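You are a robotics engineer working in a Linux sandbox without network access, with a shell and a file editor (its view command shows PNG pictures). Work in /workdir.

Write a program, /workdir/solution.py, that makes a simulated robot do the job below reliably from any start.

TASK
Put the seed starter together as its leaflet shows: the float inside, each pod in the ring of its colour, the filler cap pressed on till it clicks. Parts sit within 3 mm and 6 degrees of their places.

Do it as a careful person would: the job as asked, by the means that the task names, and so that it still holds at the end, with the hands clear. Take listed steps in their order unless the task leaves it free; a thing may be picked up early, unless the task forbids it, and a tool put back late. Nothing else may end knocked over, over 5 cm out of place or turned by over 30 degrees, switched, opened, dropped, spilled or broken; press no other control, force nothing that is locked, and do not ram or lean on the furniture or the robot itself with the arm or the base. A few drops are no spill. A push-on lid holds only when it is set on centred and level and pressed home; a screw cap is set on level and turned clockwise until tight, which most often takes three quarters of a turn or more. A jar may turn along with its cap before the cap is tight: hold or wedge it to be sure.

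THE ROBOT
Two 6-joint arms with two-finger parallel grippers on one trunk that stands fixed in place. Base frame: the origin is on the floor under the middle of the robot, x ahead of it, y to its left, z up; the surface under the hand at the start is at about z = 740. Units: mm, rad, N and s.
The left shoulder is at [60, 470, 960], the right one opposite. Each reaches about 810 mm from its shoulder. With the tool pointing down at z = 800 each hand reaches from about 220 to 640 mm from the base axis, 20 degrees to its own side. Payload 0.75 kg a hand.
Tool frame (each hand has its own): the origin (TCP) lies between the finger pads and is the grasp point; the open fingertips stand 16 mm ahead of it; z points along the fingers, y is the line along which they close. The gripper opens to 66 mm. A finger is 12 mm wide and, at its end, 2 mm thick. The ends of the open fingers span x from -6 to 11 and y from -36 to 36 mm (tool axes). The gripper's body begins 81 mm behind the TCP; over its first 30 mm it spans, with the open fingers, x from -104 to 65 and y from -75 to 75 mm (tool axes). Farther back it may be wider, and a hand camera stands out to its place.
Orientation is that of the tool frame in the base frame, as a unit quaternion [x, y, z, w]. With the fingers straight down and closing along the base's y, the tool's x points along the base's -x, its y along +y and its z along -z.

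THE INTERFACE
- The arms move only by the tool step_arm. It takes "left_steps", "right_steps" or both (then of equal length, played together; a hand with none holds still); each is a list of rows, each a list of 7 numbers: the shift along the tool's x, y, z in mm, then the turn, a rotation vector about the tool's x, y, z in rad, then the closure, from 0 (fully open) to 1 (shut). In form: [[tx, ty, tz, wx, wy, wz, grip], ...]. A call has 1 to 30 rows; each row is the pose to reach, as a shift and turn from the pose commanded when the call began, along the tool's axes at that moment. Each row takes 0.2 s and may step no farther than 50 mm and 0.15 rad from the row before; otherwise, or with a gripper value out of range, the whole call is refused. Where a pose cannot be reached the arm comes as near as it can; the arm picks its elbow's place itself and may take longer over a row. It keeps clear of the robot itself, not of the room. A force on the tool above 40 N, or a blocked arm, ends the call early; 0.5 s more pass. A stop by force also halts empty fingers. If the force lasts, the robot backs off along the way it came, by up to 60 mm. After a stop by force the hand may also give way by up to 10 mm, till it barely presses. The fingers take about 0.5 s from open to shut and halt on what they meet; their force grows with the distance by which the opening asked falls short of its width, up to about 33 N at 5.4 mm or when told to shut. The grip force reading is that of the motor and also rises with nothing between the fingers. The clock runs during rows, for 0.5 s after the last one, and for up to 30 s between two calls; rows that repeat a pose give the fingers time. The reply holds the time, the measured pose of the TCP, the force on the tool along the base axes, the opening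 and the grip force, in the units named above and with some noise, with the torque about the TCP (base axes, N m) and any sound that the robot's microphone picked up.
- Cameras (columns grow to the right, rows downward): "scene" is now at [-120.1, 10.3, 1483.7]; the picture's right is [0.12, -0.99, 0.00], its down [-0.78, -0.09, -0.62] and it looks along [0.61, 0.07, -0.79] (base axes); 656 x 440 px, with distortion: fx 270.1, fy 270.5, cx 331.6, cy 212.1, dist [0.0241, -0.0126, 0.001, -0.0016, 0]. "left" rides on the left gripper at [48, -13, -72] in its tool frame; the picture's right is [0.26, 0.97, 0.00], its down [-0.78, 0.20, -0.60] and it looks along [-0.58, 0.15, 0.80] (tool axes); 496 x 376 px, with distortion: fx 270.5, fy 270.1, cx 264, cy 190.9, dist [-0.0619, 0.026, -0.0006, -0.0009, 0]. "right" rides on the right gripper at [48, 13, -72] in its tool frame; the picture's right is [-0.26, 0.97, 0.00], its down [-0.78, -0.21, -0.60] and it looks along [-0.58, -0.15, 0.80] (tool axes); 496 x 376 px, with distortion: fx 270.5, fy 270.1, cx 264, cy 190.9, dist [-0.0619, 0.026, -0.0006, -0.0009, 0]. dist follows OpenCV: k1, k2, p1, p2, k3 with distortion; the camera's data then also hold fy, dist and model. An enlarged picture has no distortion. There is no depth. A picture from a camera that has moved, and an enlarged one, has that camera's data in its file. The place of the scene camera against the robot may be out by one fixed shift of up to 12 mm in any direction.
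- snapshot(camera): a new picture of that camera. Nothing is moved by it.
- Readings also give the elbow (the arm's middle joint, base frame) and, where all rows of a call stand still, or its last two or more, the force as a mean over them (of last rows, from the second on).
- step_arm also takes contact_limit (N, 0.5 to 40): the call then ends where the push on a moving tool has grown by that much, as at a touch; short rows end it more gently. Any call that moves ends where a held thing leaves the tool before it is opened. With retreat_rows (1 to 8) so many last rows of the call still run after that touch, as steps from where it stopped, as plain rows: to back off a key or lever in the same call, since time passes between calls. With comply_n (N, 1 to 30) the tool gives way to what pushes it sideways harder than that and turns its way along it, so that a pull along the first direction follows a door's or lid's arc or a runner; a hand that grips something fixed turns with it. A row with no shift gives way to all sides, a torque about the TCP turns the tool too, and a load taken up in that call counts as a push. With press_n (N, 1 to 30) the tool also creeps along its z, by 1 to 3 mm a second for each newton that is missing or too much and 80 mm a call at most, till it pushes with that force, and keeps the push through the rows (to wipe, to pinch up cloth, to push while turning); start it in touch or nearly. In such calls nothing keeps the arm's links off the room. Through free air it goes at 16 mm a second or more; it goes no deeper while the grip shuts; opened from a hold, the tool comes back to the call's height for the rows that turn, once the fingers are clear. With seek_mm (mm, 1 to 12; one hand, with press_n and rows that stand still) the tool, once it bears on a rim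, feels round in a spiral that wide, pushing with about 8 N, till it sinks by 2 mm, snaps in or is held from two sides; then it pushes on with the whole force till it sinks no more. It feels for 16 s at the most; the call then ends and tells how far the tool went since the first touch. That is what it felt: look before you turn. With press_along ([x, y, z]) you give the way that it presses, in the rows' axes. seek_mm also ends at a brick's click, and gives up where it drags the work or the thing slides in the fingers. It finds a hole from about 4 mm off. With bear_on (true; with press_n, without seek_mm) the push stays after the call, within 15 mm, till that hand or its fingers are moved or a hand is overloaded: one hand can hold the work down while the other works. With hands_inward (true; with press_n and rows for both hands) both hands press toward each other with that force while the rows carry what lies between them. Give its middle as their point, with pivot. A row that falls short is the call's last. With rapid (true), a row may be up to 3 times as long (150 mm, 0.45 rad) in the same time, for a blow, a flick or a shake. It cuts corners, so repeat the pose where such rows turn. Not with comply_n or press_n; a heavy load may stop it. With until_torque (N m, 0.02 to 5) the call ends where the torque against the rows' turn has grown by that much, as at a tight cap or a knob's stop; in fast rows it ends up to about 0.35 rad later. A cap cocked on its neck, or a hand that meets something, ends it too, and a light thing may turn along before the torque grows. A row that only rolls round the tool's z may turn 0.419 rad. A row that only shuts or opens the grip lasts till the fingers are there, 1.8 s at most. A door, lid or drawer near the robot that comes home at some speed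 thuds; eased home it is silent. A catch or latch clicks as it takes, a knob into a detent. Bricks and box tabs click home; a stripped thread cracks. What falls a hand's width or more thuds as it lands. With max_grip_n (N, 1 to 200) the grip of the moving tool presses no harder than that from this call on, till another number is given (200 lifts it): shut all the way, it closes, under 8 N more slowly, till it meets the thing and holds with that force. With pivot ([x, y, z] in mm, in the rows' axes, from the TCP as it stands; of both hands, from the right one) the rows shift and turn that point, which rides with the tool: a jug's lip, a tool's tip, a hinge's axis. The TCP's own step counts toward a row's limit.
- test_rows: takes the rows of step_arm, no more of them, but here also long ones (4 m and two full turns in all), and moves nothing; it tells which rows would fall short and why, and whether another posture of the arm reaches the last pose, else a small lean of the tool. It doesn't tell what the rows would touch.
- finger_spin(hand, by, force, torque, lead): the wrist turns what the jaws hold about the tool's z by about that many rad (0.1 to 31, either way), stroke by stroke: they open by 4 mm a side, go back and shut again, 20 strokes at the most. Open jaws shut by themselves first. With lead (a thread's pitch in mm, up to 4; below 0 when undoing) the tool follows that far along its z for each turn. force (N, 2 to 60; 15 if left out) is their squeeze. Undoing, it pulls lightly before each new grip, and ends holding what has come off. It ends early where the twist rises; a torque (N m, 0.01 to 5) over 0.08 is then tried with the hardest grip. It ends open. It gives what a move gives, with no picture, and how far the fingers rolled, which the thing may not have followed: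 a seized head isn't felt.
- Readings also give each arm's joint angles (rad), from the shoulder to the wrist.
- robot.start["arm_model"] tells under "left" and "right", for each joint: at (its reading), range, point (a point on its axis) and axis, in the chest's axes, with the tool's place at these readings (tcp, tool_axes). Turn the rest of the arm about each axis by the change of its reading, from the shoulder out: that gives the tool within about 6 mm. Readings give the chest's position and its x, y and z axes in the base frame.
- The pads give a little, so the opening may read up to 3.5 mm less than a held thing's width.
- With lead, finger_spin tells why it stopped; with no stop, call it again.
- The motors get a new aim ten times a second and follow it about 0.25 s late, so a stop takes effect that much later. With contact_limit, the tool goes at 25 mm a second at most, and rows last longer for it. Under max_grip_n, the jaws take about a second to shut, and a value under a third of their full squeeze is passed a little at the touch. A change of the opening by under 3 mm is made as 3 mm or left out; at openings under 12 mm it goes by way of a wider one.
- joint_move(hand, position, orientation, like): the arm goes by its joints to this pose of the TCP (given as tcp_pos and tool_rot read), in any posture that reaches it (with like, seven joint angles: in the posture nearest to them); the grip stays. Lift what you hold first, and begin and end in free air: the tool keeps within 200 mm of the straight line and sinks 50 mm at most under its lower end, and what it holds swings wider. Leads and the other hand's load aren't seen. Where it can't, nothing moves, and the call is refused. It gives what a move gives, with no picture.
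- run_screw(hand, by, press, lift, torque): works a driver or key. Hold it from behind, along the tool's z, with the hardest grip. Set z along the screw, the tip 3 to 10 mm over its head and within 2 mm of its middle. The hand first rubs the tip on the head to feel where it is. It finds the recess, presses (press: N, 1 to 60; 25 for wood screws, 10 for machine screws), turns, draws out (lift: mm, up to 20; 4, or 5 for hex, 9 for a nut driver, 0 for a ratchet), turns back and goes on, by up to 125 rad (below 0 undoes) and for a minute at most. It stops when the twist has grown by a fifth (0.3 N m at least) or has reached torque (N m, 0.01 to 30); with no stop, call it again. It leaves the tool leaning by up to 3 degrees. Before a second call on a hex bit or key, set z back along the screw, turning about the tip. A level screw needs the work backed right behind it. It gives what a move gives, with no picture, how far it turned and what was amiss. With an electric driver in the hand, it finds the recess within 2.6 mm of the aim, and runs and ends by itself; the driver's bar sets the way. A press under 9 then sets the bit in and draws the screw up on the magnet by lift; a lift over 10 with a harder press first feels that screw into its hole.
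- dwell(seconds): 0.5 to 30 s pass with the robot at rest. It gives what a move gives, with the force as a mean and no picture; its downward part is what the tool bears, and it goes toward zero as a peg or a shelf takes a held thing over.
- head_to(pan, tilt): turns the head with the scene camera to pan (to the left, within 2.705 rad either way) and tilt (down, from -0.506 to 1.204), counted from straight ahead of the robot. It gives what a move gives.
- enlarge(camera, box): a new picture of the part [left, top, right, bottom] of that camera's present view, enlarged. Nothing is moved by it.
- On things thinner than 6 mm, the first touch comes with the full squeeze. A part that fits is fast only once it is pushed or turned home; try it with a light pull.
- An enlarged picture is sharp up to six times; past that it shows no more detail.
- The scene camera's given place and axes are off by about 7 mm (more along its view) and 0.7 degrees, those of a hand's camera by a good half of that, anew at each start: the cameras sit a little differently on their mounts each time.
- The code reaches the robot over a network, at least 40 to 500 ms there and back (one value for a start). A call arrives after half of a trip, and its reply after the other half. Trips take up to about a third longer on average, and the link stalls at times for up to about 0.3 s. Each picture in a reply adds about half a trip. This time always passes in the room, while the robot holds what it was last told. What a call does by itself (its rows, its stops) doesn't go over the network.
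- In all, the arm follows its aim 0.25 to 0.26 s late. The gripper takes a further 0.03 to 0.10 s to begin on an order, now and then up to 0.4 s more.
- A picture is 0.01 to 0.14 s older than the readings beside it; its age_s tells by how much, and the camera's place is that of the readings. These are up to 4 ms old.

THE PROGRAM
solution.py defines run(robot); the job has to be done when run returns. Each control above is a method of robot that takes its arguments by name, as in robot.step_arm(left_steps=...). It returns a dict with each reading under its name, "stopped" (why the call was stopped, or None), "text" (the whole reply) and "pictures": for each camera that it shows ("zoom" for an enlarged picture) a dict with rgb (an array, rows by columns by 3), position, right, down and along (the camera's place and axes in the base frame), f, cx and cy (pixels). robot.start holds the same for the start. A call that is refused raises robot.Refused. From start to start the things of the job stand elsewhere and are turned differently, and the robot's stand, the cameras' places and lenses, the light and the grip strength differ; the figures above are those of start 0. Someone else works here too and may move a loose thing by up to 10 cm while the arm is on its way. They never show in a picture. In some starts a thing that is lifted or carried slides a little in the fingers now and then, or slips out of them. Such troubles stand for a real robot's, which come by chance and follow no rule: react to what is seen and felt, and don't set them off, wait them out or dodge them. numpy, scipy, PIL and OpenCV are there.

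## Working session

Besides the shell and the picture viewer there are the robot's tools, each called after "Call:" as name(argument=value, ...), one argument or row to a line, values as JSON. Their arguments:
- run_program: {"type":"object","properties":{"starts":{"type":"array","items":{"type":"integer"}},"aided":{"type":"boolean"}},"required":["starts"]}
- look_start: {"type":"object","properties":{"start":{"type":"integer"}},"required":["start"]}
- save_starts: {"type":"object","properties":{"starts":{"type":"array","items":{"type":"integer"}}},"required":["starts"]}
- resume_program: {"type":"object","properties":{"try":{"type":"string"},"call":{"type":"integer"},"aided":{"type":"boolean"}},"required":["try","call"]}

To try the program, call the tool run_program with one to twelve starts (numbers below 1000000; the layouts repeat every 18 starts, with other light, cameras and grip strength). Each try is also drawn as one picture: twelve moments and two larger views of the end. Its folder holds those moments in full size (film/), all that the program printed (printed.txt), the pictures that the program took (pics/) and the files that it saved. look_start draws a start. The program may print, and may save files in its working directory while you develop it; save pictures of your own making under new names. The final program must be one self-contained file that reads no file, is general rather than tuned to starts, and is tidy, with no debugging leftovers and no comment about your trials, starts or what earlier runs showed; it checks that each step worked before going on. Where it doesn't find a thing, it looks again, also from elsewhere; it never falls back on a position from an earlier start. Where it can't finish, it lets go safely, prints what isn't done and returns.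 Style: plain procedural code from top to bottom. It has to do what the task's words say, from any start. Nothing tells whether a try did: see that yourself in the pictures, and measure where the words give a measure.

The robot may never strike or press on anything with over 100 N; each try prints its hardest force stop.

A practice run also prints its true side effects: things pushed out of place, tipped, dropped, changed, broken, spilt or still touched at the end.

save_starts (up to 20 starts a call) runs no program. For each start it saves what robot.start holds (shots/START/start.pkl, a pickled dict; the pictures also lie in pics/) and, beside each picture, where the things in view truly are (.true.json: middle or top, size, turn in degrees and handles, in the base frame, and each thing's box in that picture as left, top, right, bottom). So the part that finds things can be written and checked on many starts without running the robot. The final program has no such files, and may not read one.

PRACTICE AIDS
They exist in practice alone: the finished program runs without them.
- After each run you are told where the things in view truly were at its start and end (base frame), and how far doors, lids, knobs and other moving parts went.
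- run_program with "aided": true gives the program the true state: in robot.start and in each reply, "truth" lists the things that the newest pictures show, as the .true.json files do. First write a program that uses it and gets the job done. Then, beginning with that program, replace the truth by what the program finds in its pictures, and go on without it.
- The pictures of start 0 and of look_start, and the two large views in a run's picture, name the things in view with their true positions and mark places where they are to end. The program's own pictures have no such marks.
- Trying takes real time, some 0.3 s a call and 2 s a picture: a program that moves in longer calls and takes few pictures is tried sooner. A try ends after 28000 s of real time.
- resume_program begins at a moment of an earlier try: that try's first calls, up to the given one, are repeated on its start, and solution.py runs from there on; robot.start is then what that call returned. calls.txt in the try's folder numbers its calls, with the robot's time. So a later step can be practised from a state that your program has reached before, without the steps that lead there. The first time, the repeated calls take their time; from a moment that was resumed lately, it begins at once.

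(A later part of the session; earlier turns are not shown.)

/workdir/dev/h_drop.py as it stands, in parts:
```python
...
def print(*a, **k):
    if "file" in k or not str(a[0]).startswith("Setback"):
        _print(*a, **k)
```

```bash
cd /workdir && sed -n 1380,1830p solution.py
```

```text
PINCH = np.array([3.5, 0, 12])  # where the fingertips meet a thing, in the tool's frame


def hand_points(gap):
    """Points all over a gripper, in the tool's frame."""
    along = np.linspace(0, 1, 7)[:, None, None, None]
    points = np.vstack([(piece + along * (piece[:, None] - piece)).reshape(-1, 3) for piece in gripper_pieces(gap)])
    cells = np.round(points / np.where(points[:, 2:] > -40, 4, 12))
    return points[np.unique(np.c_[cells, points[:, 2] > -40], axis=0, return_index=True)[1]]


def clearance(points, T, things):
    """How far points that ride with the tool at T stay from the things, the table and the robot's own plate."""
    points = apply(T, points)
    near = [thing for thing in things if norm(thing["T"][:2, 3] - T[:2, 3]) < (260 if thing["kind"] in ROUND else 400)]
    return min(distance(points, near), points[:, 2].min() - TABLE,
               np.maximum(points[:, 0] - 175, points[:, 2] - 836).min())


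def raised(hand, T, height):
    """The pose lifted to a height, and drawn in toward the shoulder as far as the arm's reach needs."""
    T = shifted(T, (0, 0, max(height - T[2, 3], 0)))
    inward = unit((SHOULDER[hand] - T[:3, 3]) * (1, 1, 0))
    return min((shifted(T, inward * way) for way in range(0, 240, 15)), key=lambda P: max(strain(hand, P), 0.98))


def travel(robot, hand, goal):
    """Takes the tool to a true pose, by the lowest way that keeps it and its load clear."""
    arm = ARM[hand]
    if norm(goal[:3, 3] - tool(hand)[:3, 3]) > 120:
        arm.update(shift=np.zeros(3), twist=np.eye(3))
    start, points, things = tool(hand), hand_points(arm["gap"]), known(arm["held"])
    if arm["held"]:
        points = np.vstack([points, apply(arm["hold"], skin(arm["held"]["kind"]))])
    ends = [(T[:3, 3], clearance(points, T, things)) for T in (start, goal)]
    routes = []
    for height in np.arange(min(start[2, 3], goal[2, 3]), 1160, 30):
        stations = [joints(hand, T)[0] for T in (start, raised(hand, start, height), raised(hand, goal, height), goal)]
        spare = 0
        for a, b in zip(stations, stations[1:]):
            for q in np.linspace(a, b, int(np.abs(b - a).max() / 0.04) + 2)[1:]:
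                T = true_pose(hand, forward(hand, q))
                need = min(25, *[room - 2 + 0.3 * norm(T[:3, 3] - end) for end, room in ends])
                spare = min(spare, clearance(points, T, things) - need)
        routes.append((spare, stations[1:]))
        if spare > -3:
            break
    spare, stations = max(routes, key=lambda route: route[0])
    go_to_joints(robot, hand, stations)


def parked(hand):
    return np.abs(ARM[hand]["q"] - PARK).max() < 0.08


def park(robot, hand):
    if not parked(hand):
        travel(robot, hand, true_pose(hand, forward(hand, PARK)))


def vantages(hand, point, headings, leans, ways, up=0.0):
    """Tool poses from which its camera shows a point, so far up from the middle of its picture: (how far, pose)."""
    points, found = hand_points(66), []
    for heading, lean, way in product(headings, leans, ways):
        R = rz(heading) @ ry(-np.radians(lean)) @ np.diag([-1, 1, -1])
        T = pose(point, R) @ pose(-apply(ARM[hand]["mount"], (0, -up * way, way)))
        if strain(hand, T) < 0.9 and clearance(points, T, known(*in_hands())) > 30:
            found.append((way - lean, T))
    return [T for _, T in sorted(found, key=lambda option: option[0])]


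def watch(robot, hand, point, busy):
    """Brings a free hand to where its camera shows a point from the side, well off the busy points."""
    points, busy = hand_points(66), cKDTree(busy)
    for T in vantages(hand, point, [-np.sign(SHOULDER[hand][1]) * np.pi / 2], (10, 20, 30), range(170, 330, 20)):
        if busy.query(apply(T, points))[0].min() > 45:
            ARM[hand]["grip"] = 0.0
            return travel(robot, hand, T)


def look_over(robot, hand, point, leans=(0, 15, 30)):
    """Brings a free hand to where its camera shows the table round a point. Tells whether it could."""
    heading = np.arctan2(*(point - SHOULDER[hand])[1::-1])
    options = [T for T in vantages(hand, point, [heading], leans, range(260, 460, 30), 0.3) if T[2, 3] > TABLE + 160]
    if options:
        ARM[hand]["grip"] = 0.0
        travel(robot, hand, options[0])
    return bool(options)


# ---------------------------------------------------------------- looking from the hand


def locate(robot, hand):
    """Takes a picture with the hand's camera, and corrects the tool's pose by the known things in it."""
    view, held, T = hand_view(robot, hand), ARM[hand]["held"], tool(hand)
    centre, sigma = pose(apply(T, (0, 0, 20))), doubt(hand)
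    group, others = shapes(known(held), centre), shapes([held] if held else [])
    shift, turn = max(sigma[0], 2.5), np.radians(max(sigma[3], 0.8))
    results = []
    for search, rise, roll in ((0, 0, 0), (1, 0, 0), (0, 1.3, 0), (0, -1.3, 0), (1, 0, 1.3), (1, 0, -1.3), (1, 0, 2.6),
                               (1, 0, -2.6)):
        guess = nudged(centre, np.r_[0, 0, rise * shift, T[:3, 2] * roll * turn])
        found = fit(view, group, guess, sigma, others, search * 2.5 * np.hypot(shift, 300 * turn),
                    (min(2 * shift, 10), 5, 4, 3, 2, 2))
        surprise = norm(difference(found["T"], centre) / np.repeat([shift, turn], 3))
        results.append((found["share"] * found["strength"] * (1 - 0.01 * surprise ** 2), found))
        if found["share"] > 0.75 and found["count"] > 100 * len(results) ** 0.5 or found["visible"] < 30:
            break
    best = max(results, key=lambda result: result[0])[1]
    view["score"] = best
    if best["share"] > 0.55 and best["count"] > 50:
        correct(hand, centre @ inv(best["T"]) @ T)
        ARM[hand]["seen"] = shifted(ARM[hand]["read"], (0, 0, min(15 * sigma[0], 50)))
        view["T"] = tool(hand) @ ARM[hand]["mount"]
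    return view


def surplus(scores, share):
    """How many more edge points agree than a share of them."""
    return sum((score["share"] - share) * score["visible"] for score in scores)


def sighted(hand, motion, scores):
    """Corrects a tool's pose by what its camera showed, and learns from it if the fit was a clear one."""
    T = motion @ tool(hand)
    if sum(score["count"] for score in scores) > 100 and surplus(scores, 0.62) > 0:
        learn(hand, T)
    correct(hand, T)


def get_bearings(robot, hand):
    """Learns an arm's errors from well above the table, before it comes near anything."""
    large = [thing["T"][:3, 3] for thing in known() if thing["kind"] in ("tank", "deck", "tray", "lamp")]
    large.sort(key=lambda point: norm(point - SHOULDER[hand]))
    for point, leans in zip(large * 2, [(0, 10), (30, 20)] * 3):
        if ARM[hand]["sightings"] < 3 and look_over(robot, hand, point, leans):
            view = locate(robot, hand)
            sighted(hand, pose(), [view["score"]])
    park(robot, hand)
    if not ARM[hand]["sightings"]:
        raise Setback(f"the {hand} hand's camera does not show the things as it should")


def search_by_hand(robot, thing):
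    """Looks for a lost part from the hands, at a few more places each time, beginning where it last was."""
    grid = [np.array([x, y, TABLE]) for x in (280, 460, 640) for y in range(-450, 451, 180)]
    points = [np.r_[thing["last"][:2], TABLE], *sorted(grid, key=lambda point: norm(point - thing["last"]))]
    for _ in range(4):
        point = points[thing["searches"] % len(points)]
        thing["searches"] += 1
        hand = min(HANDS, key=lambda hand: norm(point - SHOULDER[hand]))
        if look_over(robot, hand, point):
            view = locate(robot, hand)
            park(robot, hand)
            if seek(flattened([view]), thing, np.clip(point[:2] + [[-150], [150]], *np.transpose(AREA)).T):
                return
    thing["disproved"] = thing["disproved"][1:]


def motions(steps, centre):
    return [nudged(centre, step) @ inv(centre) for step in steps]


def look_at(robot, hand, thing):
    """Finds a standing thing and the tool against each other."""
    view = locate(robot, hand)
    parts = assembly() if thing["kind"] == "tank" else [thing]
    centre, rest = thing["T"], known(*parts)
    found = fit(view, shapes(parts, centre), centre, [3, 3, 2, 1, 1, 1], shapes(rest))
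    if thing["kind"] in ROUND and thing["handled"] and thing["before"] and found["share"] < 0.75:
        thing["fallen"] = True
    if thing["fallen"]:
        found = best_attitude(view, thing, (25, 50, 180), 15)
        if found["good"] and lean_of(inv(centre) @ found["T"]) > 2:
            thing["T"] = found["T"]
            raise Setback(f"the {name_of(thing)} lies the other way up")
    elif found["share"] < 0.6:
        moved = fit_from_afar(view, shapes(parts, centre), centre, [8, 8, 1, 0.5, 0.5, 3], shapes(rest), 12)
        found = max(found, moved, key=weight_of)
    sure = found["sigma"] if thing["fallen"] else [4, 4, 1, 0.5, 0.5, 0.7 if thing["kind"] == "post" else 2]
    sights = [(view, shapes(parts, centre), shapes(rest), (-1, 1), 3),
              (view, shapes(rest, centre), shapes(parts), (-1, 0), 3)]
    beliefs = [belief_of(doubt(hand), tool(hand), centre), belief_of(sure, centre, centre)]
    steps, _, scores = adjust(sights, centre, beliefs, [np.zeros(6), difference(found["T"], centre)], (2.5, 2, 1.5, 1.5))
    if scores[0]["share"] < 0.45 or thing["kind"] == "dome" and milkiness(view, thing, found["T"]) < 0.4:
        thing["misses"] += 1
        if thing["kind"] != "tank" and (thing["fallen"] or thing["misses"] > 1):
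            disprove(thing)
        raise Setback(f"the {name_of(thing)} is not where it was")
    tool_motion, motion = motions(steps, centre)
    sighted(hand, tool_motion, scores)
    move_along(parts, motion)


# How far the parts that carry others may have moved unseen (3 x mm, 3 x degrees).
PLAY = dict(tank=[0.5, 0.5, 0.2, 0.1, 0.1, 0.2], deck=[1, 1, 0.3, 0.1, 0.1, 0.4], pod=[1, 1, 0.4, 0.7, 0.7, 0.1],
            post=[0.5, 0.5, 1, 0.6, 0.6, 1])


SLIDE = np.array([3, 1, 3, 2, 5, 2])  # how a held thing may slide and swing between the fingers


def belief_in_hand(thing, grip, scale):
    """The weight of a held thing's step between the fingers. They keep the post from twisting. A dome looks much
    the same when it is tilted, so it takes more to believe that."""
    scale = scale * np.array([1, 1, 1, 0.5, 0.4, 0.5]) if thing["kind"] == "dome" else scale
    twist = belief_of([1e3] * 5 + [0.2 if thing["kind"] == "post" else 1e3], thing["T"], thing["T"])
    return belief_of(SLIDE * scale, grip, thing["T"]) + twist


def slide_seen(view, thing, grip):
    """The step by which a held thing has slid or swung between the fingers, if their camera clearly shows one."""
    centre, long = thing["T"], thing["kind"] == "post"
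    sight = view, shapes([thing], centre), (), [1], np.inf
    belief = belief_in_hand(thing, grip, (3, 1, 3, 1, 1, 1) if long else 1)
    rises = (-10, -15, 5, 10, -20, -25, -30, -35)[:8 if long else 4]
    results = []
    for guess in [None, *product((0,), (0, -5), (0, 8, -8, 16, -16)), *product((0,), rises, (0,)),
                  (0, 0, 25), (0, 0, -25), (-5, 0, 0), (5, 0, 0)]:
        along, rise, swing = guess or (0, 0, 0)
        start = nudged(grip, np.r_[grip[:3, 0] * along + (0, 0, rise), grip[:3, 1] * np.radians(swing)])
        steps, _, (score,) = adjust([sight], centre, [belief], [difference(start @ inv(grip) @ centre, centre)],
                                    (5, 3, 2, 1.5, 1) if guess else (2, 1.5, 1))
        evidence = score["visible"] * (score["strength"] - 0.1) * (1 - 0.004 * steps[0] @ belief @ steps[0])
        if not guess or score["share"] > 0.5:
            results.append((evidence * (1 if guess else 1.2 if long else 1.5), steps[0]))
        if not guess and score["share"] > (0.85 if long else 0.7):
            break
    return max(results, key=lambda result: result[0])[1]


def check_hold(hand, view):
    """Sees how the held thing lies between the fingers."""
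    arm = ARM[hand]
    arm["held"]["T"] = nudged(arm["held"]["T"], slide_seen(view, arm["held"], tool(hand) @ pose(PINCH)))
    arm["hold"] = inv(tool(hand)) @ arm["held"]["T"]


def locate_by_load(hand, views):
    """Corrects the pose of a tool whose load blocks its camera, if other views show that load well off its place."""
    thing = ARM[hand]["held"]
    centre = thing["T"]
    sights = [(view, shapes([thing], centre), shapes(known(thing)), [1], np.inf) for view in views]
    *_, scores = adjust(sights, centre, [belief_of(doubt(hand), tool(hand), centre)], [np.zeros(6)], (2, 1.5, 1))
    results = [(surplus(scores, 0.5) + 12, np.zeros(6))]
    for shift in sorted(product((0, -11, 11), repeat=3), key=norm):
        if surplus(scores, 0.82) > 0:
            break
        steps, _, scores = adjust(sights, centre, [belief_of([7, 7, 7, 1.5, 1.5, 1.5], tool(hand), centre)],
                                  [np.r_[shift, 0, 0, 0]], WIDE)
        results.append((surplus(scores, 0.5), steps[0]))
    step = ranked(results)[0]
    if step.any():
        correct(hand, motions([step], centre)[0] @ tool(hand))


def layers(base):
    """The things that carry one another from the tank up to base, each with all that moves only as it does."""
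    found, above = [], []
    while base:
        found.insert(0, [part for part in load_of(base) if not any(part is other for other in above)])
        base, above = base["on"], load_of(base)
    return found


def observe(robot, hand, thing, base):
    """Finds a part, held or just let go, the tool and the part's base against each other: from that hand, from the
    head, and from the other hand if it is watching."""
    arm, helper, groups = ARM[hand], OTHER[hand], layers(base)
    held = arm["held"] is thing
    scene = zoom(robot, (thing["T"][:3, 3] + one("tank")["T"][:3, 3] + (0, 0, 80)) / 2, 440)
    if not refit_assembly(scene, 10, 1.6):
        raise Setback("the tank is not where it was")
    by_tool, by_slide, by_helper, *by_play = np.eye(3 + len(groups))
    by_group = np.cumsum(by_play, axis=0)
    eyes = [(locate(robot, hand), by_tool), (scene, 0)]
    if not parked(helper):
        eyes.append((locate(robot, helper), by_helper))
    if held:
        check_hold(hand, eyes[0][0])
        if len(eyes) > 2 and eyes[0][0]["score"]["count"] < 50:
            locate_by_load(hand, [view for view, _ in eyes[1:]])
    grip, centre = tool(hand) @ pose(PINCH), thing["T"]
    beliefs = [belief_of(doubt(hand), grip, centre),
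               belief_in_hand(thing, grip, 0.6) if held else belief_of([2, 2, 2, 3, 3, 2], centre, centre),
               belief_of(doubt(helper), tool(helper), centre),
               *[belief_of(PLAY[group[0]["kind"]], group[0]["T"], centre) for group in groups]]
    sights = [(view, shapes([thing], centre), shapes(known(thing)), held * by_tool + by_slide - eye_moves, widest)
              for (view, eye_moves), widest in zip(eyes, (2 if held else 6, 5, 8))]
    sights += [(view, shapes(group, centre), shapes(known(*group)), moves - eye_moves, widest)
               for group, moves in zip(groups, by_group) for (view, eye_moves), widest in zip(eyes, (3, 2, 4))]
    steps, _, scores = adjust(sights, centre, beliefs, np.zeros((len(beliefs), 6)), WIDE)
    bearings = [scores[len(eyes) + k::len(eyes)] for k in range(len(eyes))]
    if max(score["share"] * (score["count"] > 8) for score in scores[:len(eyes)]) < (0.28 if held else 0.35):
        raise Setback(f"the {name_of(thing)} is not seen where it should be")
    if surplus(bearings[0], 0.45) < -30:
        raise Setback(f"the {hand} hand's camera does not show the tank as it should")
    tool_motion, slide, helper_motion = motions(steps[:3], centre)
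    thing["T"] = slide @ centre
    arm["hold"] = inv(tool(hand)) @ thing["T"]
    sighted(hand, tool_motion, bearings[0])
    if not parked(helper):
        sighted(helper, helper_motion, bearings[2])
    for group, motion in zip(groups, motions(by_group @ steps, centre)):
        move_along(group, motion)


# ---------------------------------------------------------------- taking a part

ANY_SIDE = range(-180, 180, 10)
ALIKE = dict.fromkeys(ROUND, ANY_SIDE) | dict(post=(0, 180))  # turns that leave a part's looks the same
BACK = 60  # how far behind a grasp the tool stops to look


def way(point, width, spare, sides, leans, force=200):
    """Where the fingers take a part, how wide it is there and how much wider they open, from which sides and
    how far leaning (degrees), and how hard (N)."""
    return dict(point=point, width=width, open=width + spare, sides=sides, leans=range(leans[0], leans[1] + 1, 5),
                force=force)


# The ways to take each part, the best first. The steep ones are for a part that has fallen over.
WAYS = {
    "tank": [way((-80.5, 0, 70), 9, 25, (-90, 90), (0, 35)), way((108, 0, 62), 47, 16, (0,), (0, 15))],
    "float": [way((0, 0, 82), 12, 22, ANY_SIDE, (0, 30)), way((0, 0, 50), 12, 22, ANY_SIDE, (35, 120))],
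    "deck": [way((0, 0, 15), 13, 21, (-90, 90), (0, 25)), way((0, 0, 17), 13, 21, (-90, 90), (30, 45))],
    "cap": [way((0, 0, 9.5), 40, 18, ANY_SIDE, (0, 15)), way((0, 0, 10), 40, 18, ANY_SIDE, (20, 120))],
    "pod": [way((0, 0, 55.5), 44, 14, ANY_SIDE, (0, 40), 14), way((0, 0, 52), 44, 18, ANY_SIDE, (45, 120), 14),
            way((0, 0, 18), 32, 22, ANY_SIDE, (60, 150), 14)],
    "dome": [way((0, 0, 11), 43, 14, ANY_SIDE, (0, 30), 9), way((0, 0, 12), 43, 16, ANY_SIDE, (35, 180), 9)],
    "post": [way((0, 0, height), width, 22, sides, leans) for width, sides in ((22, (0, 180)), (16, (-90, 90)))
             for height, leans in ((145, (20, 45)), (120, (40, 130)), (50, (70, 130)), (100, (-120, -60)))],
    "lamp": [way((50, 0, 11), 28, 20, (0,), (0, 30)), way((68, 0, 11), 28, 20, (0, 180), (0, 50)),
             way((58, 0, 14), 28, 20, (0,), (35, 50)), way((48, 0, 16), 28, 20, (0,), (35, 45))],
}
# Where the fingertips come down on the lamp if it lies too far off to be taken.
RAKES = {"lamp": [way((-5, y, 36), 0, 16, ANY_SIDE, leans) for leans in ((20, 40), (45, 55)) for y in (0, -95, 95)]}


def grasp_of(how, side, lean):
    """The tool's pose in a part's frame."""
    R = rz(np.radians(side)) @ ry(-np.radians(lean)) @ np.diag([-1, 1, -1])
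    return pose(how["point"], R) @ pose(-PINCH)


def open_hand(how):
    """Points of the hand as it opens for a part, but for the very tips, which may go near the ground."""
    return np.minimum(hand_points(how["open"]), (np.inf, np.inf, 7))


def merit(hand, T, lift, points, things):
    """How good a tool pose is to come to, to leave and to lift from; below 0 it will not do."""
    effort = max(strain(hand, P) for P in (T, T @ pose((0, 0, -BACK)), shifted(T, (0, 0, lift))))
    if effort >= 1:
        return 10 * (0.99 - effort)
    room = min(clearance(points, T @ pose((0, 0, -back)), things) for back in (0, 25))
    return min(room - 2, 8) * (1 - 0.7 * effort ** 2) if room > 2 else room - 3


def plan(thing, place, start=None, ways=WAYS):
    """The best way to take a thing to a place, or None: the hand, the way, the tool's pose on the thing, and the
    thing's pose, for which a turn counts that leaves its looks the same."""
    kind, others, start = thing["kind"], known(thing), thing["T"] if start is None else start
    lifts = (0, 0) if kind == "tank" else (35, SEATS[kind]["depth"] + 25)
    options = []
    for how in ways[kind]:
        points = open_hand(how)
        for hand, lean in product(HANDS, how["leans"]):
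            grasps = [grasp_of(how, side, lean) for side in how["sides"]]
            taking = np.array([merit(hand, start @ grasp, lifts[0], points, others) for grasp in grasps])
            if taking.max() < 0:
                continue
            leaving = np.array([merit(hand, place @ grasp, lifts[1], points, others) for grasp in grasps])
            alike = kind in ROUND or kind == "post" and thing["fallen"]
            a, b = (taking.argmax(), leaving.argmax()) if alike else [np.minimum(taking, leaving).argmax()] * 2
            if min(taking[a], leaving[b]) > 0:
                options.append((min(taking[a], leaving[b]) * (1 - abs(lean) / 200) + 0.1 * (taking[a] + leaving[b]),
                                dict(hand=hand, how=how, grasp=grasps[b], start=start @ grasps[a] @ inv(grasps[b]))))
        if options:
            best = ranked(options)[0]
            return best
    return None


def still_holds(hand):
    width = ARM[hand]["how"]["width"]
    return ARM[hand]["gap"] > width - max(4.5, 0.2 * width)


def approach(robot, thing, hand, how, grasp, start):
    """Brings the open fingers to a thing, looking at it on the way."""
    thing["T"] = start
    ARM[hand].update(how=how, grip=1 - how["open"] / 66)
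    travel(robot, hand, thing["T"] @ grasp @ pose((0, 0, -BACK)))
    look_at(robot, hand, thing)
    if merit(hand, thing["T"] @ grasp, 0, open_hand(how), known(thing)) < -4:
        raise Setback(f"the {name_of(thing)} has to be taken in another way")
    glide(robot, hand, thing["T"] @ grasp @ pose((0, 0, -25)))
    look_at(robot, hand, thing)
    settle(robot, hand, thing["T"] @ grasp @ pose((0, 0, -25)), PINCH, [2.5, 2.5, 5, 2, 2, 2], 3)
    glide(robot, hand, thing["T"] @ grasp, 10)
    for _ in range(3):
        look_at(robot, hand, thing)
        way_left = norm(difference(thing["T"] @ grasp, tool(hand))[:3])
        settle(robot, hand, thing["T"] @ grasp, PINCH, [1.5, 1.5, 1.3, 1.5, 1.5, 1.5], 5)
        if way_left < 6:
            break
    thing["handled"] = True


def take(robot, thing, hand, how, grasp, start, goal=None):
    """Goes to a thing and shuts the fingers on it."""
    arm = ARM[hand]
    approach(robot, thing, hand, how, grasp, start)
    set_jaws(robot, hand, 0, how["force"])
    if not still_holds(hand) or arm["gap"] > how["width"] + 4:
        raise Setback(f"the fingers missed the {name_of(thing)}")
    thing["before"] = thing["before"] if thing["fallen"] else None
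    if thing["kind"] == "post":  # the pads turn it square to themselves
        thing["T"] = thing["T"] @ pose(R=rz(yaw_of(inv(thing["T"]) @ tool(hand) @ inv(grasp))))
    hold = inv(tool(hand)) @ thing["T"]
    arm.update(held=thing, hold=shifted(hold, (0, -apply(hold, how["point"])[1], 0)), goal=goal, origin=thing["T"],
               tries=0)


def lift(robot, hand, height):
    """Lifts the held thing straight up, and checks that it came along."""
    glide(robot, hand, shifted(tool(hand), (0, 0, height)), 12)
    if not still_holds(hand):
        raise Setback(f"the {name_of(ARM[hand]['held'])} slipped out of the fingers")


def release(robot, hand):
    """Opens the fingers and draws the hand back."""
    arm = ARM[hand]
    arm["held"]["fallen"] = lean_of(arm["held"]["T"]) > 0.5
    arm["held"] = None
    set_jaws(robot, hand, min(arm["gap"] + 16, 66))
    glide(robot, hand, tool(hand) @ pose((0, 0, -BACK)), 15)


# ---------------------------------------------------------------- setting a part in its place


def misfit(thing, place):
    """How far the leading point of a part is from its place: sideways and upward in mm, and turned in degrees."""
    tip, relative = pose(SEATS[thing["kind"]]["tip"]), inv(place) @ thing["T"]
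    step = difference(relative @ tip, tip)
    return norm(step[:2]), step[2], np.degrees(lean_of(relative) if thing["kind"] in ROUND else norm(step[3:]))
```

```bash
cd /workdir && sed -n 1830,2260p solution.py
```

```text
    return norm(step[:2]), step[2], np.degrees(lean_of(relative) if thing["kind"] in ROUND else norm(step[3:]))


def height_over(thing, place):
    return misfit(thing, place)[1]


def aim(hand, place, height):
    """The tool's pose that holds its part at a height over a place."""
    return shifted(place, (0, 0, height)) @ inv(ARM[hand]["hold"])


# For each part: how high over its seat it may first touch something and where it begins to enter, how finely it is
# lined up there (3 x mm, 3 x degrees), the point that leads, and how hard it is pushed home (N).
SEATS = {
    "float": dict(depth=16, entry=16, leeway=[1.0, 1.0, 2.5, 1.5, 1.5, 3], tip=(0, 0, 0), push=3),
    "deck": dict(depth=31, entry=8, leeway=[0.9, 0.9, 2.5, 0.8, 0.8, 0.35], tip=(0, 0, 0), push=5),
    "cap": dict(depth=11, entry=11, leeway=[0.9, 0.9, 2.5, 2.5, 2.5, 3], tip=(0, 0, 0), push=2),
    "pod": dict(depth=46, entry=46, leeway=[2.0, 2.0, 3.0, 2.5, 2.5, 3], tip=(0, 0, 10), push=3),
    "dome": dict(depth=18, entry=8, leeway=[1.0, 1.0, 2.5, 2.5, 2.5, 3], tip=(0, 0, 0), push=3),
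    "post": dict(depth=37, entry=37, leeway=[0.9, 0.9, 2.5, 0.8, 0.8, 1.5], tip=(0, 0, 0), push=2),
    "lamp": dict(depth=26, entry=26, leeway=[0.8, 0.8, 2.5, 1.0, 1.0, 1.0], tip=(104, 0, 0), push=3),
}


def check_swing(hand):
    """Gives up a hold in which a part has swung too far, so that it is taken anew."""
    arm = ARM[hand]
    swing = norm(difference(arm["hold"], arm["carried"])[3:])
    if arm["held"]["kind"] != "post" and swing > np.radians(7):
        arm["goal"] = None
        raise Setback(f"the {name_of(arm['held'])} has swung in the fingers")


def line_up(robot, hand, base, spot):
    """Brings the held part to just over its entry, till the cameras show it in line with its seat."""
    arm = ARM[hand]
    seat = SEATS[arm["held"]["kind"]]
    height, leeway = seat["entry"] + 5, np.array(seat["leeway"])
    for attempt in range(6):
        check_swing(hand)
        goal, tip = aim(hand, base["T"] @ spot, height), apply(arm["hold"], seat["tip"])
        if norm(difference(goal, tool(hand)) / DEGREES) > 5:
            glide(robot, hand, goal, 10)
        settle(robot, hand, goal, tip, leeway, 5)
        observe(robot, hand, arm["held"], base)
        miss = difference(aim(hand, base["T"] @ spot, height) @ pose(tip), tool(hand) @ pose(tip)) / DEGREES
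        if max(norm(miss[:2]) / leeway[0], *np.abs(miss[2:] / leeway[2:])) < (1.4 if attempt < 3 else 2.5):
            return
    raise Setback(f"the {name_of(arm['held'])} cannot be lined up with its seat")


def wiggle(robot, hand, place, radius, push):
    """Rubs the held part round on what it rests on, pressing lightly."""
    arm = ARM[hand]
    height = max(height_over(arm["held"], place) - 1, 0)
    turns = np.linspace(0, 4 * np.pi, 18)
    sizes = radius * np.minimum(1, np.minimum(turns + 0.5, 4 * np.pi - turns) / 2)
    path = [joints(hand, shifted(aim(hand, place, height), (r * np.cos(a), r * np.sin(a), 0)))[0]
            for a, r in zip(turns, sizes)]
    follow(robot, hand, path, push, apply(arm["hold"], SEATS[arm["held"]["kind"]]["tip"]))


def best_turn(hand, place, turns):
    """A place for the held part, turned so that the hand has the most room there: (merit, place)."""
    thing = ARM[hand]["held"]
    kind, points = thing["kind"], open_hand(ARM[hand]["how"])
    turned = [place @ pose(R=rz(turn)) for turn in np.radians(turns)]
    merits = [merit(hand, aim(hand, T, 0), SEATS[kind]["depth"] + 25, points, known(thing)) for T in turned]
    return max(zip(merits, turned), key=lambda option: option[0] - 0.2 * norm(difference(option[1], place)[3:]))


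def come_over(robot, hand, base, spot):
    """Carries the held part over its seat, and sees how it lies in the hand. Gives the spot, turned to suit that."""
    arm = ARM[hand]
    thing, kind = arm["held"], arm["held"]["kind"]
    height = SEATS[kind]["depth"] + (40 if kind == "post" else 25)
    if kind in ("post", "lamp"):
        place = base["T"] @ spot
        busy = np.vstack([skin(kind), apply(inv(arm["hold"]), open_hand(arm["how"]))])
        busy = np.vstack([apply(place, busy) + (0, 0, rise) for rise in (0, 30, 60)])
        watch(robot, OTHER[hand], apply(place, np.add(SEATS[kind]["tip"], (0, 0, SEATS[kind]["entry"]))), busy)
    travel(robot, hand, aim(hand, base["T"] @ spot, height))
    observe(robot, hand, thing, base)
    if merit(hand, aim(hand, base["T"] @ spot, 0), SEATS[kind]["depth"], open_hand(arm["how"]), known(thing)) < -2:
        value, place = best_turn(hand, base["T"] @ spot, ALIKE.get(kind, [0]))
        if value < -2:
            arm["goal"] = None
            raise Setback(f"the {name_of(thing)} lies badly in the hand")
        spot = inv(base["T"]) @ place
        travel(robot, hand, aim(hand, place, height))
        observe(robot, hand, thing, base)
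    return spot


def enter(robot, hand, base, spot):
    """Lowers the held part through the mouth of its seat. Where it catches, it is rubbed round and tried anew."""
    thing = ARM[hand]["held"]
    kind = thing["kind"]
    entry, depth = SEATS[kind]["entry"], SEATS[kind]["depth"]
    if depth > entry + 5:
        glide(robot, hand, aim(hand, base["T"] @ spot, depth + 4), 10)
    for offset in ((0, 0), (0, 0), (0, 1.5), (0, -1.5), (1.5, 0), (-1.5, 0)):
        near = spot @ pose((*offset, 0))
        line_up(robot, hand, base, near)
        glide(robot, hand, aim(hand, base["T"] @ near, max(entry - (6 if kind == "lamp" else 9), 0)), 4, push=0)
        if kind != "lamp" and height_over(thing, base["T"] @ spot) > max(entry - 5, 4):
            wiggle(robot, hand, base["T"] @ spot, 2.5, 4)
        if not parked(OTHER[hand]):
            observe(robot, hand, thing, base)
        aside, height, _ = misfit(thing, base["T"] @ spot)
        if height < entry - (2.5 if kind == "lamp" else 4) and aside < 6:
            return
        lift(robot, hand, entry + 7 - height)
    raise Setback(f"the {name_of(thing)} does not go in")


def lower_home(robot, hand, base, spot):
    """Lowers the held part to the bottom of its seat, till the cameras show it there."""
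    arm = ARM[hand]
    thing, seat = arm["held"], SEATS[arm["held"]["kind"]]
    short = 2 if thing["kind"] == "pod" else 0  # a pod sinks the rest by itself, and the fingertips stay off the deck
    glide(robot, hand, aim(hand, base["T"] @ spot, short), 7, push=0 if short else seat["push"],
          tip=apply(arm["hold"], seat["tip"]))
    for attempt in range(3):
        observe(robot, hand, thing, base)
        aside, height, turn = misfit(thing, base["T"] @ spot)
        if aside < 3.5 and height < dict(cap=9, pod=4.5).get(thing["kind"], 2.5):
            break
        check_swing(hand)
        if attempt == 2 and (aside > 4 or height > 6):
            raise Setback(f"the {name_of(thing)} does not go home")
        wiggle(robot, hand, base["T"] @ spot, 2, seat["push"] + 2)
    follow(robot, hand, [arm["q"]] * 2, 0)


def put_in(robot, hand):
    """Sets the held part in its place, lets go, and checks that it sits there."""
    arm = ARM[hand]
    thing, kind, (base, spot) = arm["held"], arm["held"]["kind"], arm["goal"]
    arm["tries"] += 1
    thing["shape"] = shape_of(kind, thing["colour"], seated=kind == "dome")
    spot = come_over(robot, hand, base, spot)
    arm.update(clicked=False, carried=arm["hold"])
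    enter(robot, hand, base, spot)
    thing["shape"] = shape_of(kind, thing["colour"], seated=True)
    lower_home(robot, hand, base, spot)
    release(robot, hand)
    if kind != "cap":
        thing["T"] = base["T"] @ spot
    observe(robot, hand, thing, base)
    if kind == "cap" and not arm["clicked"] and misfit(thing, base["T"] @ spot)[0] < 3:
        press_home(robot, hand, thing)
        thing["T"] = base["T"] @ spot if arm["clicked"] else thing["T"]
        observe(robot, hand, thing, base)
    aside, height, turn = misfit(thing, base["T"] @ spot)
    step = difference(inv(base["T"] @ spot) @ thing["T"], pose())
    if not arm["clicked"] if kind == "cap" else aside > (4 if kind == "dome" else 3) or height > 2.8 or turn > 5.5:
        raise Setback(f"the {name_of(thing)} does not sit right")
    thing["on"] = base
    if kind == "dome":  # it hides the pod, which is better known by its ring now
        base["T"] = min((T for _, T in places(base)), key=lambda T: norm(T[:3, 3] - base["T"][:3, 3]))
    if kind != "lamp":
        thing["T"] = base["T"] @ spot @ nudged(pose(), step * (1, 1, 0, 0, 0, 1) * (kind != "dome"))


def press_home(robot, hand, cap):
    """Presses on the middle of the cap with shut fingers, harder and harder, till it clicks."""
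    arm, tip = ARM[hand], (4.2, 0, 17.7)
    set_jaws(robot, hand, 0, 15)
    touch = pose(apply(cap["T"], (0, 0, 18)), tool(hand)[:3, :3]) @ pose(np.negative(tip))
    glide(robot, hand, shifted(touch, (0, 0, 8)), 10)
    settle(robot, hand, shifted(touch, (0, 0, 8)), tip, [1.5, 1.5, 3, 3, 3, 5], 4)
    glide(robot, hand, shifted(touch, (0, 0, -2)), 4, push=3, tip=tip)
    for force in (8, 12, 16, 20, 24, 28):
        if not arm["clicked"]:
            follow(robot, hand, [joints(hand, shifted(touch, (0, 0, -2)))[0]] * 2, force, tip)
    glide(robot, hand, shifted(touch, (0, 0, 50)), 12)
    set_jaws(robot, hand, 50)


def free_spots(thing, attitude, near, keep_out=None):
    """Poses for a thing on the table, in sight, with room all round and off the given points; the nearest first."""
    body, others = skin(thing["kind"]), known(thing)
    for middle in sorted(product(range(360, 660, 20), range(-460, 480, 20)), key=lambda xy: norm(xy - near[:2])):
        spot = shifted(attitude, np.r_[middle - middle_of(thing["kind"], attitude)[:2], 0])
        points = apply(spot, body)
        if distance(points, others) > 28 and points[:, 0].min() > 260 and np.abs(points[:, 1]).max() < 530 \
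                and hidden(SCENE["whole"], thing, spot) < 0.2 \
                and (keep_out is None or distance(keep_out, [dict(thing, T=spot)]) > 45):
            yield spot


def on_table(kind, R):
    """The attitude of a thing that is turned by R and touches the table."""
    return pose((0, 0, TABLE - (skin(kind) @ R[2]).min()), R)


def set_down(robot, hand, place):
    """Sets the held thing on the table."""
    travel(robot, hand, aim(hand, place, 30))
    check_hold(hand, locate(robot, hand))
    glide(robot, hand, aim(hand, place, 6), 10)
    settle(robot, hand, aim(hand, place, 6), PINCH, [3, 3, 2, 2, 2, 9], 3)
    glide(robot, hand, aim(hand, place, -1), 5, push=0)
    ARM[hand]["held"]["T"] = place
    release(robot, hand)


def put_back(robot, hand):
    """Sets the held part on the table near where it was taken from: upright, or else as it lay."""
    thing, origin = ARM[hand]["held"], ARM[hand]["origin"]
    kind = thing["kind"]
    thing["shape"] = shape_of(kind, thing["colour"])
    for R in (rz(yaw_of(origin)), origin[:3, :3], thing["T"][:3, :3]):
        turns = ANY_SIDE if kind == "post" and R[2, 2] > 0.99 else ALIKE.get(kind, [0])
        for spot in islice(free_spots(thing, on_table(kind, R), middle_of(kind, origin)), 0, None, 3):
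            value, place = best_turn(hand, spot, turns)
            if value > 0:
                return set_down(robot, hand, place)
    raise Setback(f"there is no room to put the {name_of(thing)} back")


def carry(robot, thing, place, planned):
    take(robot, thing, **planned)
    lift(robot, planned["hand"], 30)
    set_down(robot, planned["hand"], place)


def rake(robot, thing):
    """Draws a flat part toward the nearer shoulder, under the fingertips. Tells whether it could."""
    middle = middle_of(thing["kind"], thing["T"])
    inward = unit(min((shoulder - middle for shoulder in SHOULDER.values()), key=norm))
    for spot in islice(free_spots(thing, pose((0, 0, TABLE), rz(yaw_of(thing["T"]))), middle + 90 * inward), 0, 12, 3):
        planned = plan(thing, spot, ways=RAKES)
        if planned:
            hand = planned["hand"]
            approach(robot, thing, **planned)
            for T in (thing["T"], spot):
                glide(robot, hand, shifted(T @ planned["grasp"], (0, 0, -7)), 6, push=7, tip=PINCH)
            thing["T"] = spot
            glide(robot, hand, shifted(tool(hand), (0, 0, 50)), 12)
            return True
    return False


def set_aside(robot, thing, keep_out):
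    """Stands a thing on a free spot of the table, off the given points."""
    attitude = pose((0, 0, TABLE), rz(yaw_of(thing["T"])))
    for spot in islice(free_spots(thing, attitude, thing["T"][:3, 3], keep_out), 0, 100, 5):
        planned = plan(thing, spot)
        if planned:
            return carry(robot, thing, spot, planned)
    raise Setback(f"there is no room to set the {name_of(thing)} aside")


def make_ready(robot, thing, place):
    """Moves a part that cannot go straight to its place. It is stood where it is better reached, or else laid
    crosswise before a shoulder, so that it can be stood up next. Failing that, what hems it in is set aside.
    Tells whether anything could be done."""
    kind = thing["kind"]
    shoulders = sorted(SHOULDER.values(), key=lambda shoulder: norm(shoulder - thing["T"][:3, 3]))
    for upright, shoulder in product((False,) if kind == "post" else (True, False), shoulders):
        handy = shoulder * (0, 0.75, 0) + (470, 0, 0)
        crosswise = lying(kind, TABLE, np.arctan2(*(shoulder - handy)[1::-1]) + np.array([1.4, -1.4]))
        for attitude in [pose((0, 0, TABLE), rz(yaw_of(place)))] if upright else crosswise:
            for spot in islice(free_spots(thing, attitude, handy), 0, 40 if lean_of(attitude) < 3 else 0, 10):
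                onward = place if upright or kind == "post" else pose((*spot[:2, 3], TABLE))
                planned = plan(thing, spot)
                if planned and plan(thing, onward, spot):
                    carry(robot, thing, spot, planned)
                    return True
    body = apply(thing["T"], skin(kind))
    for other in known(thing, *assembly()):
        if thing["fallen"] and other["kind"] in ROUND and distance(body, [other]) < 30:
            set_aside(robot, other, body)
            return True
    return kind in RAKES and rake(robot, thing)


WORKPLACE = pose((310, 14, TABLE))  # where both arms reach all of the tank


def draw_tank_near(robot):
    """Slides the tank to the workplace, or first takes a part out of its way."""
    tank = one("tank")
    step = difference(WORKPLACE, tank["T"])
    swept = np.vstack([apply(nudged(tank["T"], step * s), skin("tank")) for s in np.linspace(0, 1, 12)])
    for thing in known(*assembly()):
        if thing["kind"] in ROUND and distance(swept, [thing]) < 14:
            return set_aside(robot, thing, swept)
    planned = plan(tank, WORKPLACE)
    if not planned:
        raise Setback("the tank cannot be drawn near")
    hand = planned["hand"]
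    take(robot, tank, **planned)
    before, parts = tank["T"], assembly()[1:]
    try:
        glide(robot, hand, shifted(aim(hand, WORKPLACE, 0), (0, 0, 1)), 12, push=0)
        release(robot, hand)
    finally:
        tank["T"] = pose((*tank["T"][:2, 3], before[2, 3]), rz(yaw_of(tank["T"]) - yaw_of(before)) @ before[:3, :3])
        move_along(parts, tank["T"] @ inv(before))


def fit_next(robot, kind):
    """Takes a part of a kind and sets it in its place. A fallen part comes first. So do the far places, as the hand
    leans over the rest."""
    tank, far = one("tank"), SHOULDER["right"][:2]
    for thing in known(*assembly()):
        if thing["kind"] != kind and distance(apply(thing["T"], skin(thing["kind"])) - (0, 0, 20), assembly()) < -2 \
                and thing["T"][2, 3] > TABLE + 60:
            return set_aside(robot, thing, apply(tank["T"], skin("tank")))
    for thing in undone():
        if thing["kind"] == kind and thing["T"] is None:
            search_by_hand(robot, thing)
        if thing["kind"] == kind and thing["T"] is not None and thing["fallen"]:
            examine(robot, thing)
    options = ranked([(1e3 * thing["fallen"] + norm(place[:2, 3] - far) - norm(thing["T"][:2, 3] - far) / 10,
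                       (thing, base, place))
                      for thing in known(*assembly()) if thing["kind"] == kind for base, place in places(thing)])
    for thing, base, place in options:
        planned = plan(thing, place)
        if planned:
            take(robot, thing, goal=(base, inv(base["T"]) @ place), **planned)
            lift(robot, planned["hand"], 35)
            return put_in(robot, planned["hand"])
        if thing["fallen"] and make_ready(robot, thing, place):
            return None
    if options and norm(difference(tank["T"], WORKPLACE) / DEGREES) > 12 and plan(tank, WORKPLACE):
        return draw_tank_near(robot)
    if not any(make_ready(robot, thing, place) for thing, _, place in options if not thing["fallen"]):
        for thing in known(*assembly()):
            if thing["kind"] == kind and (thing["fallen"] or kind in ROUND):
                disprove(thing)
        raise Setback(f"no {kind} can be taken to its place")


ORDER = ("float", "deck", "cap", "pod", "dome", "post", "lamp")


def undone():
    return [thing for kind in ORDER for thing in THINGS if thing["kind"] == kind and not thing["on"]]


def next_step(robot):
    for hand in HANDS:
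        arm = ARM[hand]
        if arm["held"]:
            kind = arm["held"]["kind"]
            again = arm["goal"] and arm["tries"] < (5 if kind == "post" else 2) and kind == undone()[0]["kind"]
            return put_in(robot, hand) if again else put_back(robot, hand)
    for hand in HANDS:
        if not ARM[hand]["sightings"]:
            get_bearings(robot, hand)
    if not one("deck")["on"] and norm(difference(one("tank")["T"], WORKPLACE) / DEGREES) > 20:
        return draw_tank_near(robot)
    fit_next(robot, undone()[0]["kind"])


def recover(robot, hand):
    """Frees a hand after a setback. A part that it still holds stays in it."""
    arm = ARM[hand]
    thing = arm["held"]
    if arm["stopped"]:
        take_command(robot, hand)
    if thing and not still_holds(hand):
        arm["held"] = None
        if thing["kind"] != "tank":
            forget(thing)
    if arm["held"] and thing["kind"] != "tank":
        if not parked(hand):
            lift(robot, hand, SEATS[thing["kind"]]["depth"] + 10)
    elif arm["grip"] == 1:
        set_jaws(robot, hand, min(arm["gap"] + 16, 66))
        arm["held"] = None


def clear_hands(robot):
    for hand in HANDS:
        recover(robot, hand)
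    for hand in HANDS:
        if not ARM[hand]["ready"]:
            get_ready(robot, hand)
        park(robot, hand)


def begin(robot):
    """Sets up what is known at the start."""
    for hand in HANDS:
        ARM[hand] = dict(errors=np.zeros(18), spread=np.diag(ERRORS ** 2), base=pose(), tip=pose(), shift=np.zeros(3),
                         twist=np.eye(3), lag=JOINT_LAG.copy(), seen=pose(), sightings=0, backdrop=0, grip=0.0,
                         held=None, clicked=False, stopped=True, ready=False,
                         range=np.delete(robot.start["arm_model"][hand]["range"], 2, axis=0) + (0.01, -0.01))
    THINGS[:] = [dict(kind=kind, colour=colour, shape=shape_of(kind, colour), T=None, on=None, handled=False,
                      fallen=False, last=MIDDLE, before=None, searches=0, misses=0, disproved=[])
                 for kind, colour in KIT]
    SCENE.update(level=False)
    take_in(robot.start)


def run(robot):
    begin(robot)
    fewest, idle = len(THINGS), 0
    while idle < 24:
        try:
            clear_hands(robot)
            if SCENE["level"]:
                survey(robot)
            else:
                first_survey(robot, (0, 0.2, -0.2)[idle % 3])
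            if not undone():
                break
            next_step(robot)
        except (Setback, robot.Refused) as trouble:
            print(f"Setback: {trouble}")
        idle = 0 if len(undone()) < fewest else idle + 1
        fewest = min(fewest, len(undone()))
    for _ in range(4):
        try:
            clear_hands(robot)
            for hand in HANDS:
                if ARM[hand]["held"]:
                    put_back(robot, hand)
        except (Setback, robot.Refused) as trouble:
            print(f"Setback: {trouble}")
    print("Not done: " + ", ".join(name_of(thing) for thing in undone()) if undone() else "Done.")
```

```bash
cd /workdir && grep -n '#D$' src/*.py | cut -c1-200; awk 'length>120 {print FILENAME": "FNR": "length}' solution.py; python3 -m pyflakes solution.py 2>&1 | head; python3 - <<'E'
import ast,re
src=open('/workdir/solution.py').read()
t=ast.parse(src)
names=[n.name for n in t.body if isinstance(n,(ast.FunctionDef,ast.ClassDef))]
for n in t.body:
    if isinstance(n,ast.Assign):
        for x in ast.walk(n.targets[0]):
            if isinstance(x,ast.Name): names.append(x.id)
loads=[x.id for x in ast.walk(t) if isinstance(x,ast.Name) and isinstance(x.ctx,ast.Load)]
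print('unused globals',[n for n in names if n not in loads])
for f in t.body:
    if isinstance(f,ast.FunctionDef):
        st={x.id for x in ast.walk(f) if isinstance(x,ast.Name) and isinstance(x.ctx,ast.Store)}|{a.arg for a in f.args.args}
        ld={x.id for x in ast.walk(f) if isinstance(x,ast.Name) and isinstance(x.ctx,ast.Load)}
        u=st-ld-{'_'}
        if u: print(f.name,u)
imps=[a.asname or a.name for n in t.body if isinstance(n,(ast.Import,ast.ImportFrom)) for a in n.names]
print('unused imports',[i for i in imps if i not in loads])
keys=re.findall(r'\["([a-z_]+)"\]',src)
from collections import Counter
print([k for k,c in Counter(keys).items() if c==1])
E
```

```text
src/20_arm.py:217:        note("  settle", miss * scale / DEGREES)  #D
src/50_views.py:92:    note("mount", hand, best["share"], best["strength"], difference(best["T"], pose()) / DEGREES)  #D
src/60_world.py:232:    note("rings", deck["colour"])  #D
src/60_world.py:255:    note("level", step / DEGREES)  #D
src/60_world.py:335:    note("fallen?", found and (found["T"][:3, 3], found["share"], found["count"], found["news"]))  #D
src/60_world.py:356:        note("found", name_of(thing), found["T"][:3, 3], found["T"][:3, 2], np.degrees(yaw_of(found["T"])), found["share"], found["count"], found["strength"], thing["fallen"])  #D
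src/60_world.py:370:    note("attitude", name_of(thing), best["T"][:3, 3], best["T"][:3, 2], best["share"], best["visible"])  #D
src/60_world.py:380:    keep_picture(view)  #D
src/60_world.py:425:        note("assembly", difference(moved["T"], T) / DEGREES, still["share"], moved["share"], weight_of(moved) / (weight_of(still) + 1e-3), found is moved)  #D
src/60_world.py:458:            note("dome check", found["share"], found["visible"], aside, milkiness(view, dome, dome["T"]))  #D
src/60_world.py:460:                note("lost from its seat: perched", found["T"][:3, 3])  #D
src/60_world.py:463:    keep_picture(view)  #D
src/60_world.py:477:                note("lost from its seat", name_of(thing), found["share"], milkiness(view, thing, thing["T"]))  #D
src/60_world.py:484:            note("lost", name_of(thing), found["share"])  #D
src/70_moves.py:53:    note("travel", hand, goal[:3, 3], "height", height, "spare", spare, [round(room) for _, room in ends])  #D
src/70_moves.py:116:    note("locate", len(results), sigma[2:4], difference(centre, best["T"]) / DEGREES, best["share"], best["count"])  #D
src/70_moves.py:146:            keep_picture(view, hand)  #D
src/70_moves.py:162:            keep_picture(view, hand)  #D
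src/70_moves.py:194:    note("look_at", name_of(thing), *(steps / DEGREES), [(round(s["share"], 2), s["count"]) for s in scores])  #D
src/70_moves.py:195:    keep_picture(view, hand)  #D
src/70_moves.py:204:    keep_picture(view, hand)  #D
src/70_moves.py:241:    note("  slides", [round(r[0]) for r in results])  #D
src/70_moves.py:266:    note("by load", step / DEGREES, [round(r[0]) for r in results])  #D
src/70_moves.py:307:    note("observe", *(steps[[0, 1, -1]] / DEGREES), [(round(s["share"], 2), s["count"]) for s in scores])  #D
src/70_moves.py:308:    keep_picture(eyes[0][0], hand), keep_picture(scene)  #D
src/70_moves.py:320:        keep_picture(eyes[2][0], helper)  #D
src/70_moves.py:323:    keep_picture(eyes[0][0], hand), keep_picture(scene)  #D
src/80_job.py:76:            note("plan", name_of(thing), start[:3, 3], place[:3, 3], max(o[0] for o in options), best["hand"], ways[kind].index(how), np.degrees(np.pi - lean_of(best["grasp"])))  #D
src/80_job.py:112:    note("shut", name_of(thing), arm["gap"], DEV["log"][-1][2][hand + "_gripper_force"])  #D
src/80_job.py:121:    keep_picture(hand_view(robot, hand), hand)  #D
src/80_job.py:194:        note("lined", miss)  #D
src/80_job.py:234:        note("turned anew", value)  #D
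src/80_job.py:255:        note("enter", misfit(thing, base["T"] @ spot), ARM[hand]["force"])  #D
src/80_job.py:258:            note("wiggled", misfit(thing, base["T"] @ spot), ARM[hand]["force"])  #D
src/80_job.py:261:            note("entered", misfit(thing, base["T"] @ spot))  #D
src/80_job.py:277:        note("down", misfit(thing, base["T"] @ spot), arm["force"])  #D
src/80_job.py:280:        note("seen", aside, height, turn)  #D
src/80_job.py:311:    note("left", aside, height, turn, step / DEGREES)  #D
src/80_job.py:332:            note("press", force, difference(tool(hand), touch) / DEGREES, arm["force"], arm["clicked"])  #D
src/80_job.py:396:                note("rake", tool(hand)[:3, 3], difference(tool(hand), T @ planned["grasp"]) / DEGREES, ARM[hand]["force"])  #D
src/80_job.py:570:            note("=====", undone()[0]["kind"])  #D
src/80_job.py:573:            note("SETBACK", trouble)  #D
solution.py: 174: 123
solution.py: 728: 125
solution.py: 1565: 121
python3.13: No module named pyflakes
unused globals ['on_plane']
seek_fallen {'base'}
lower_home {'turn'}
unused imports []
['low', 'ends', 'out', 'profile', 'lines', 'hides', 'down', 'along', 'rgb', 'position', 'cx', 'cy', 'dist', 'fine', 'light', 'zoom', 'sure', 'pod', 'scene', 'sigma', 'leans', 'sides', 'carried', 'leeway', 'origin', 'grasp', 'arm_model']
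```

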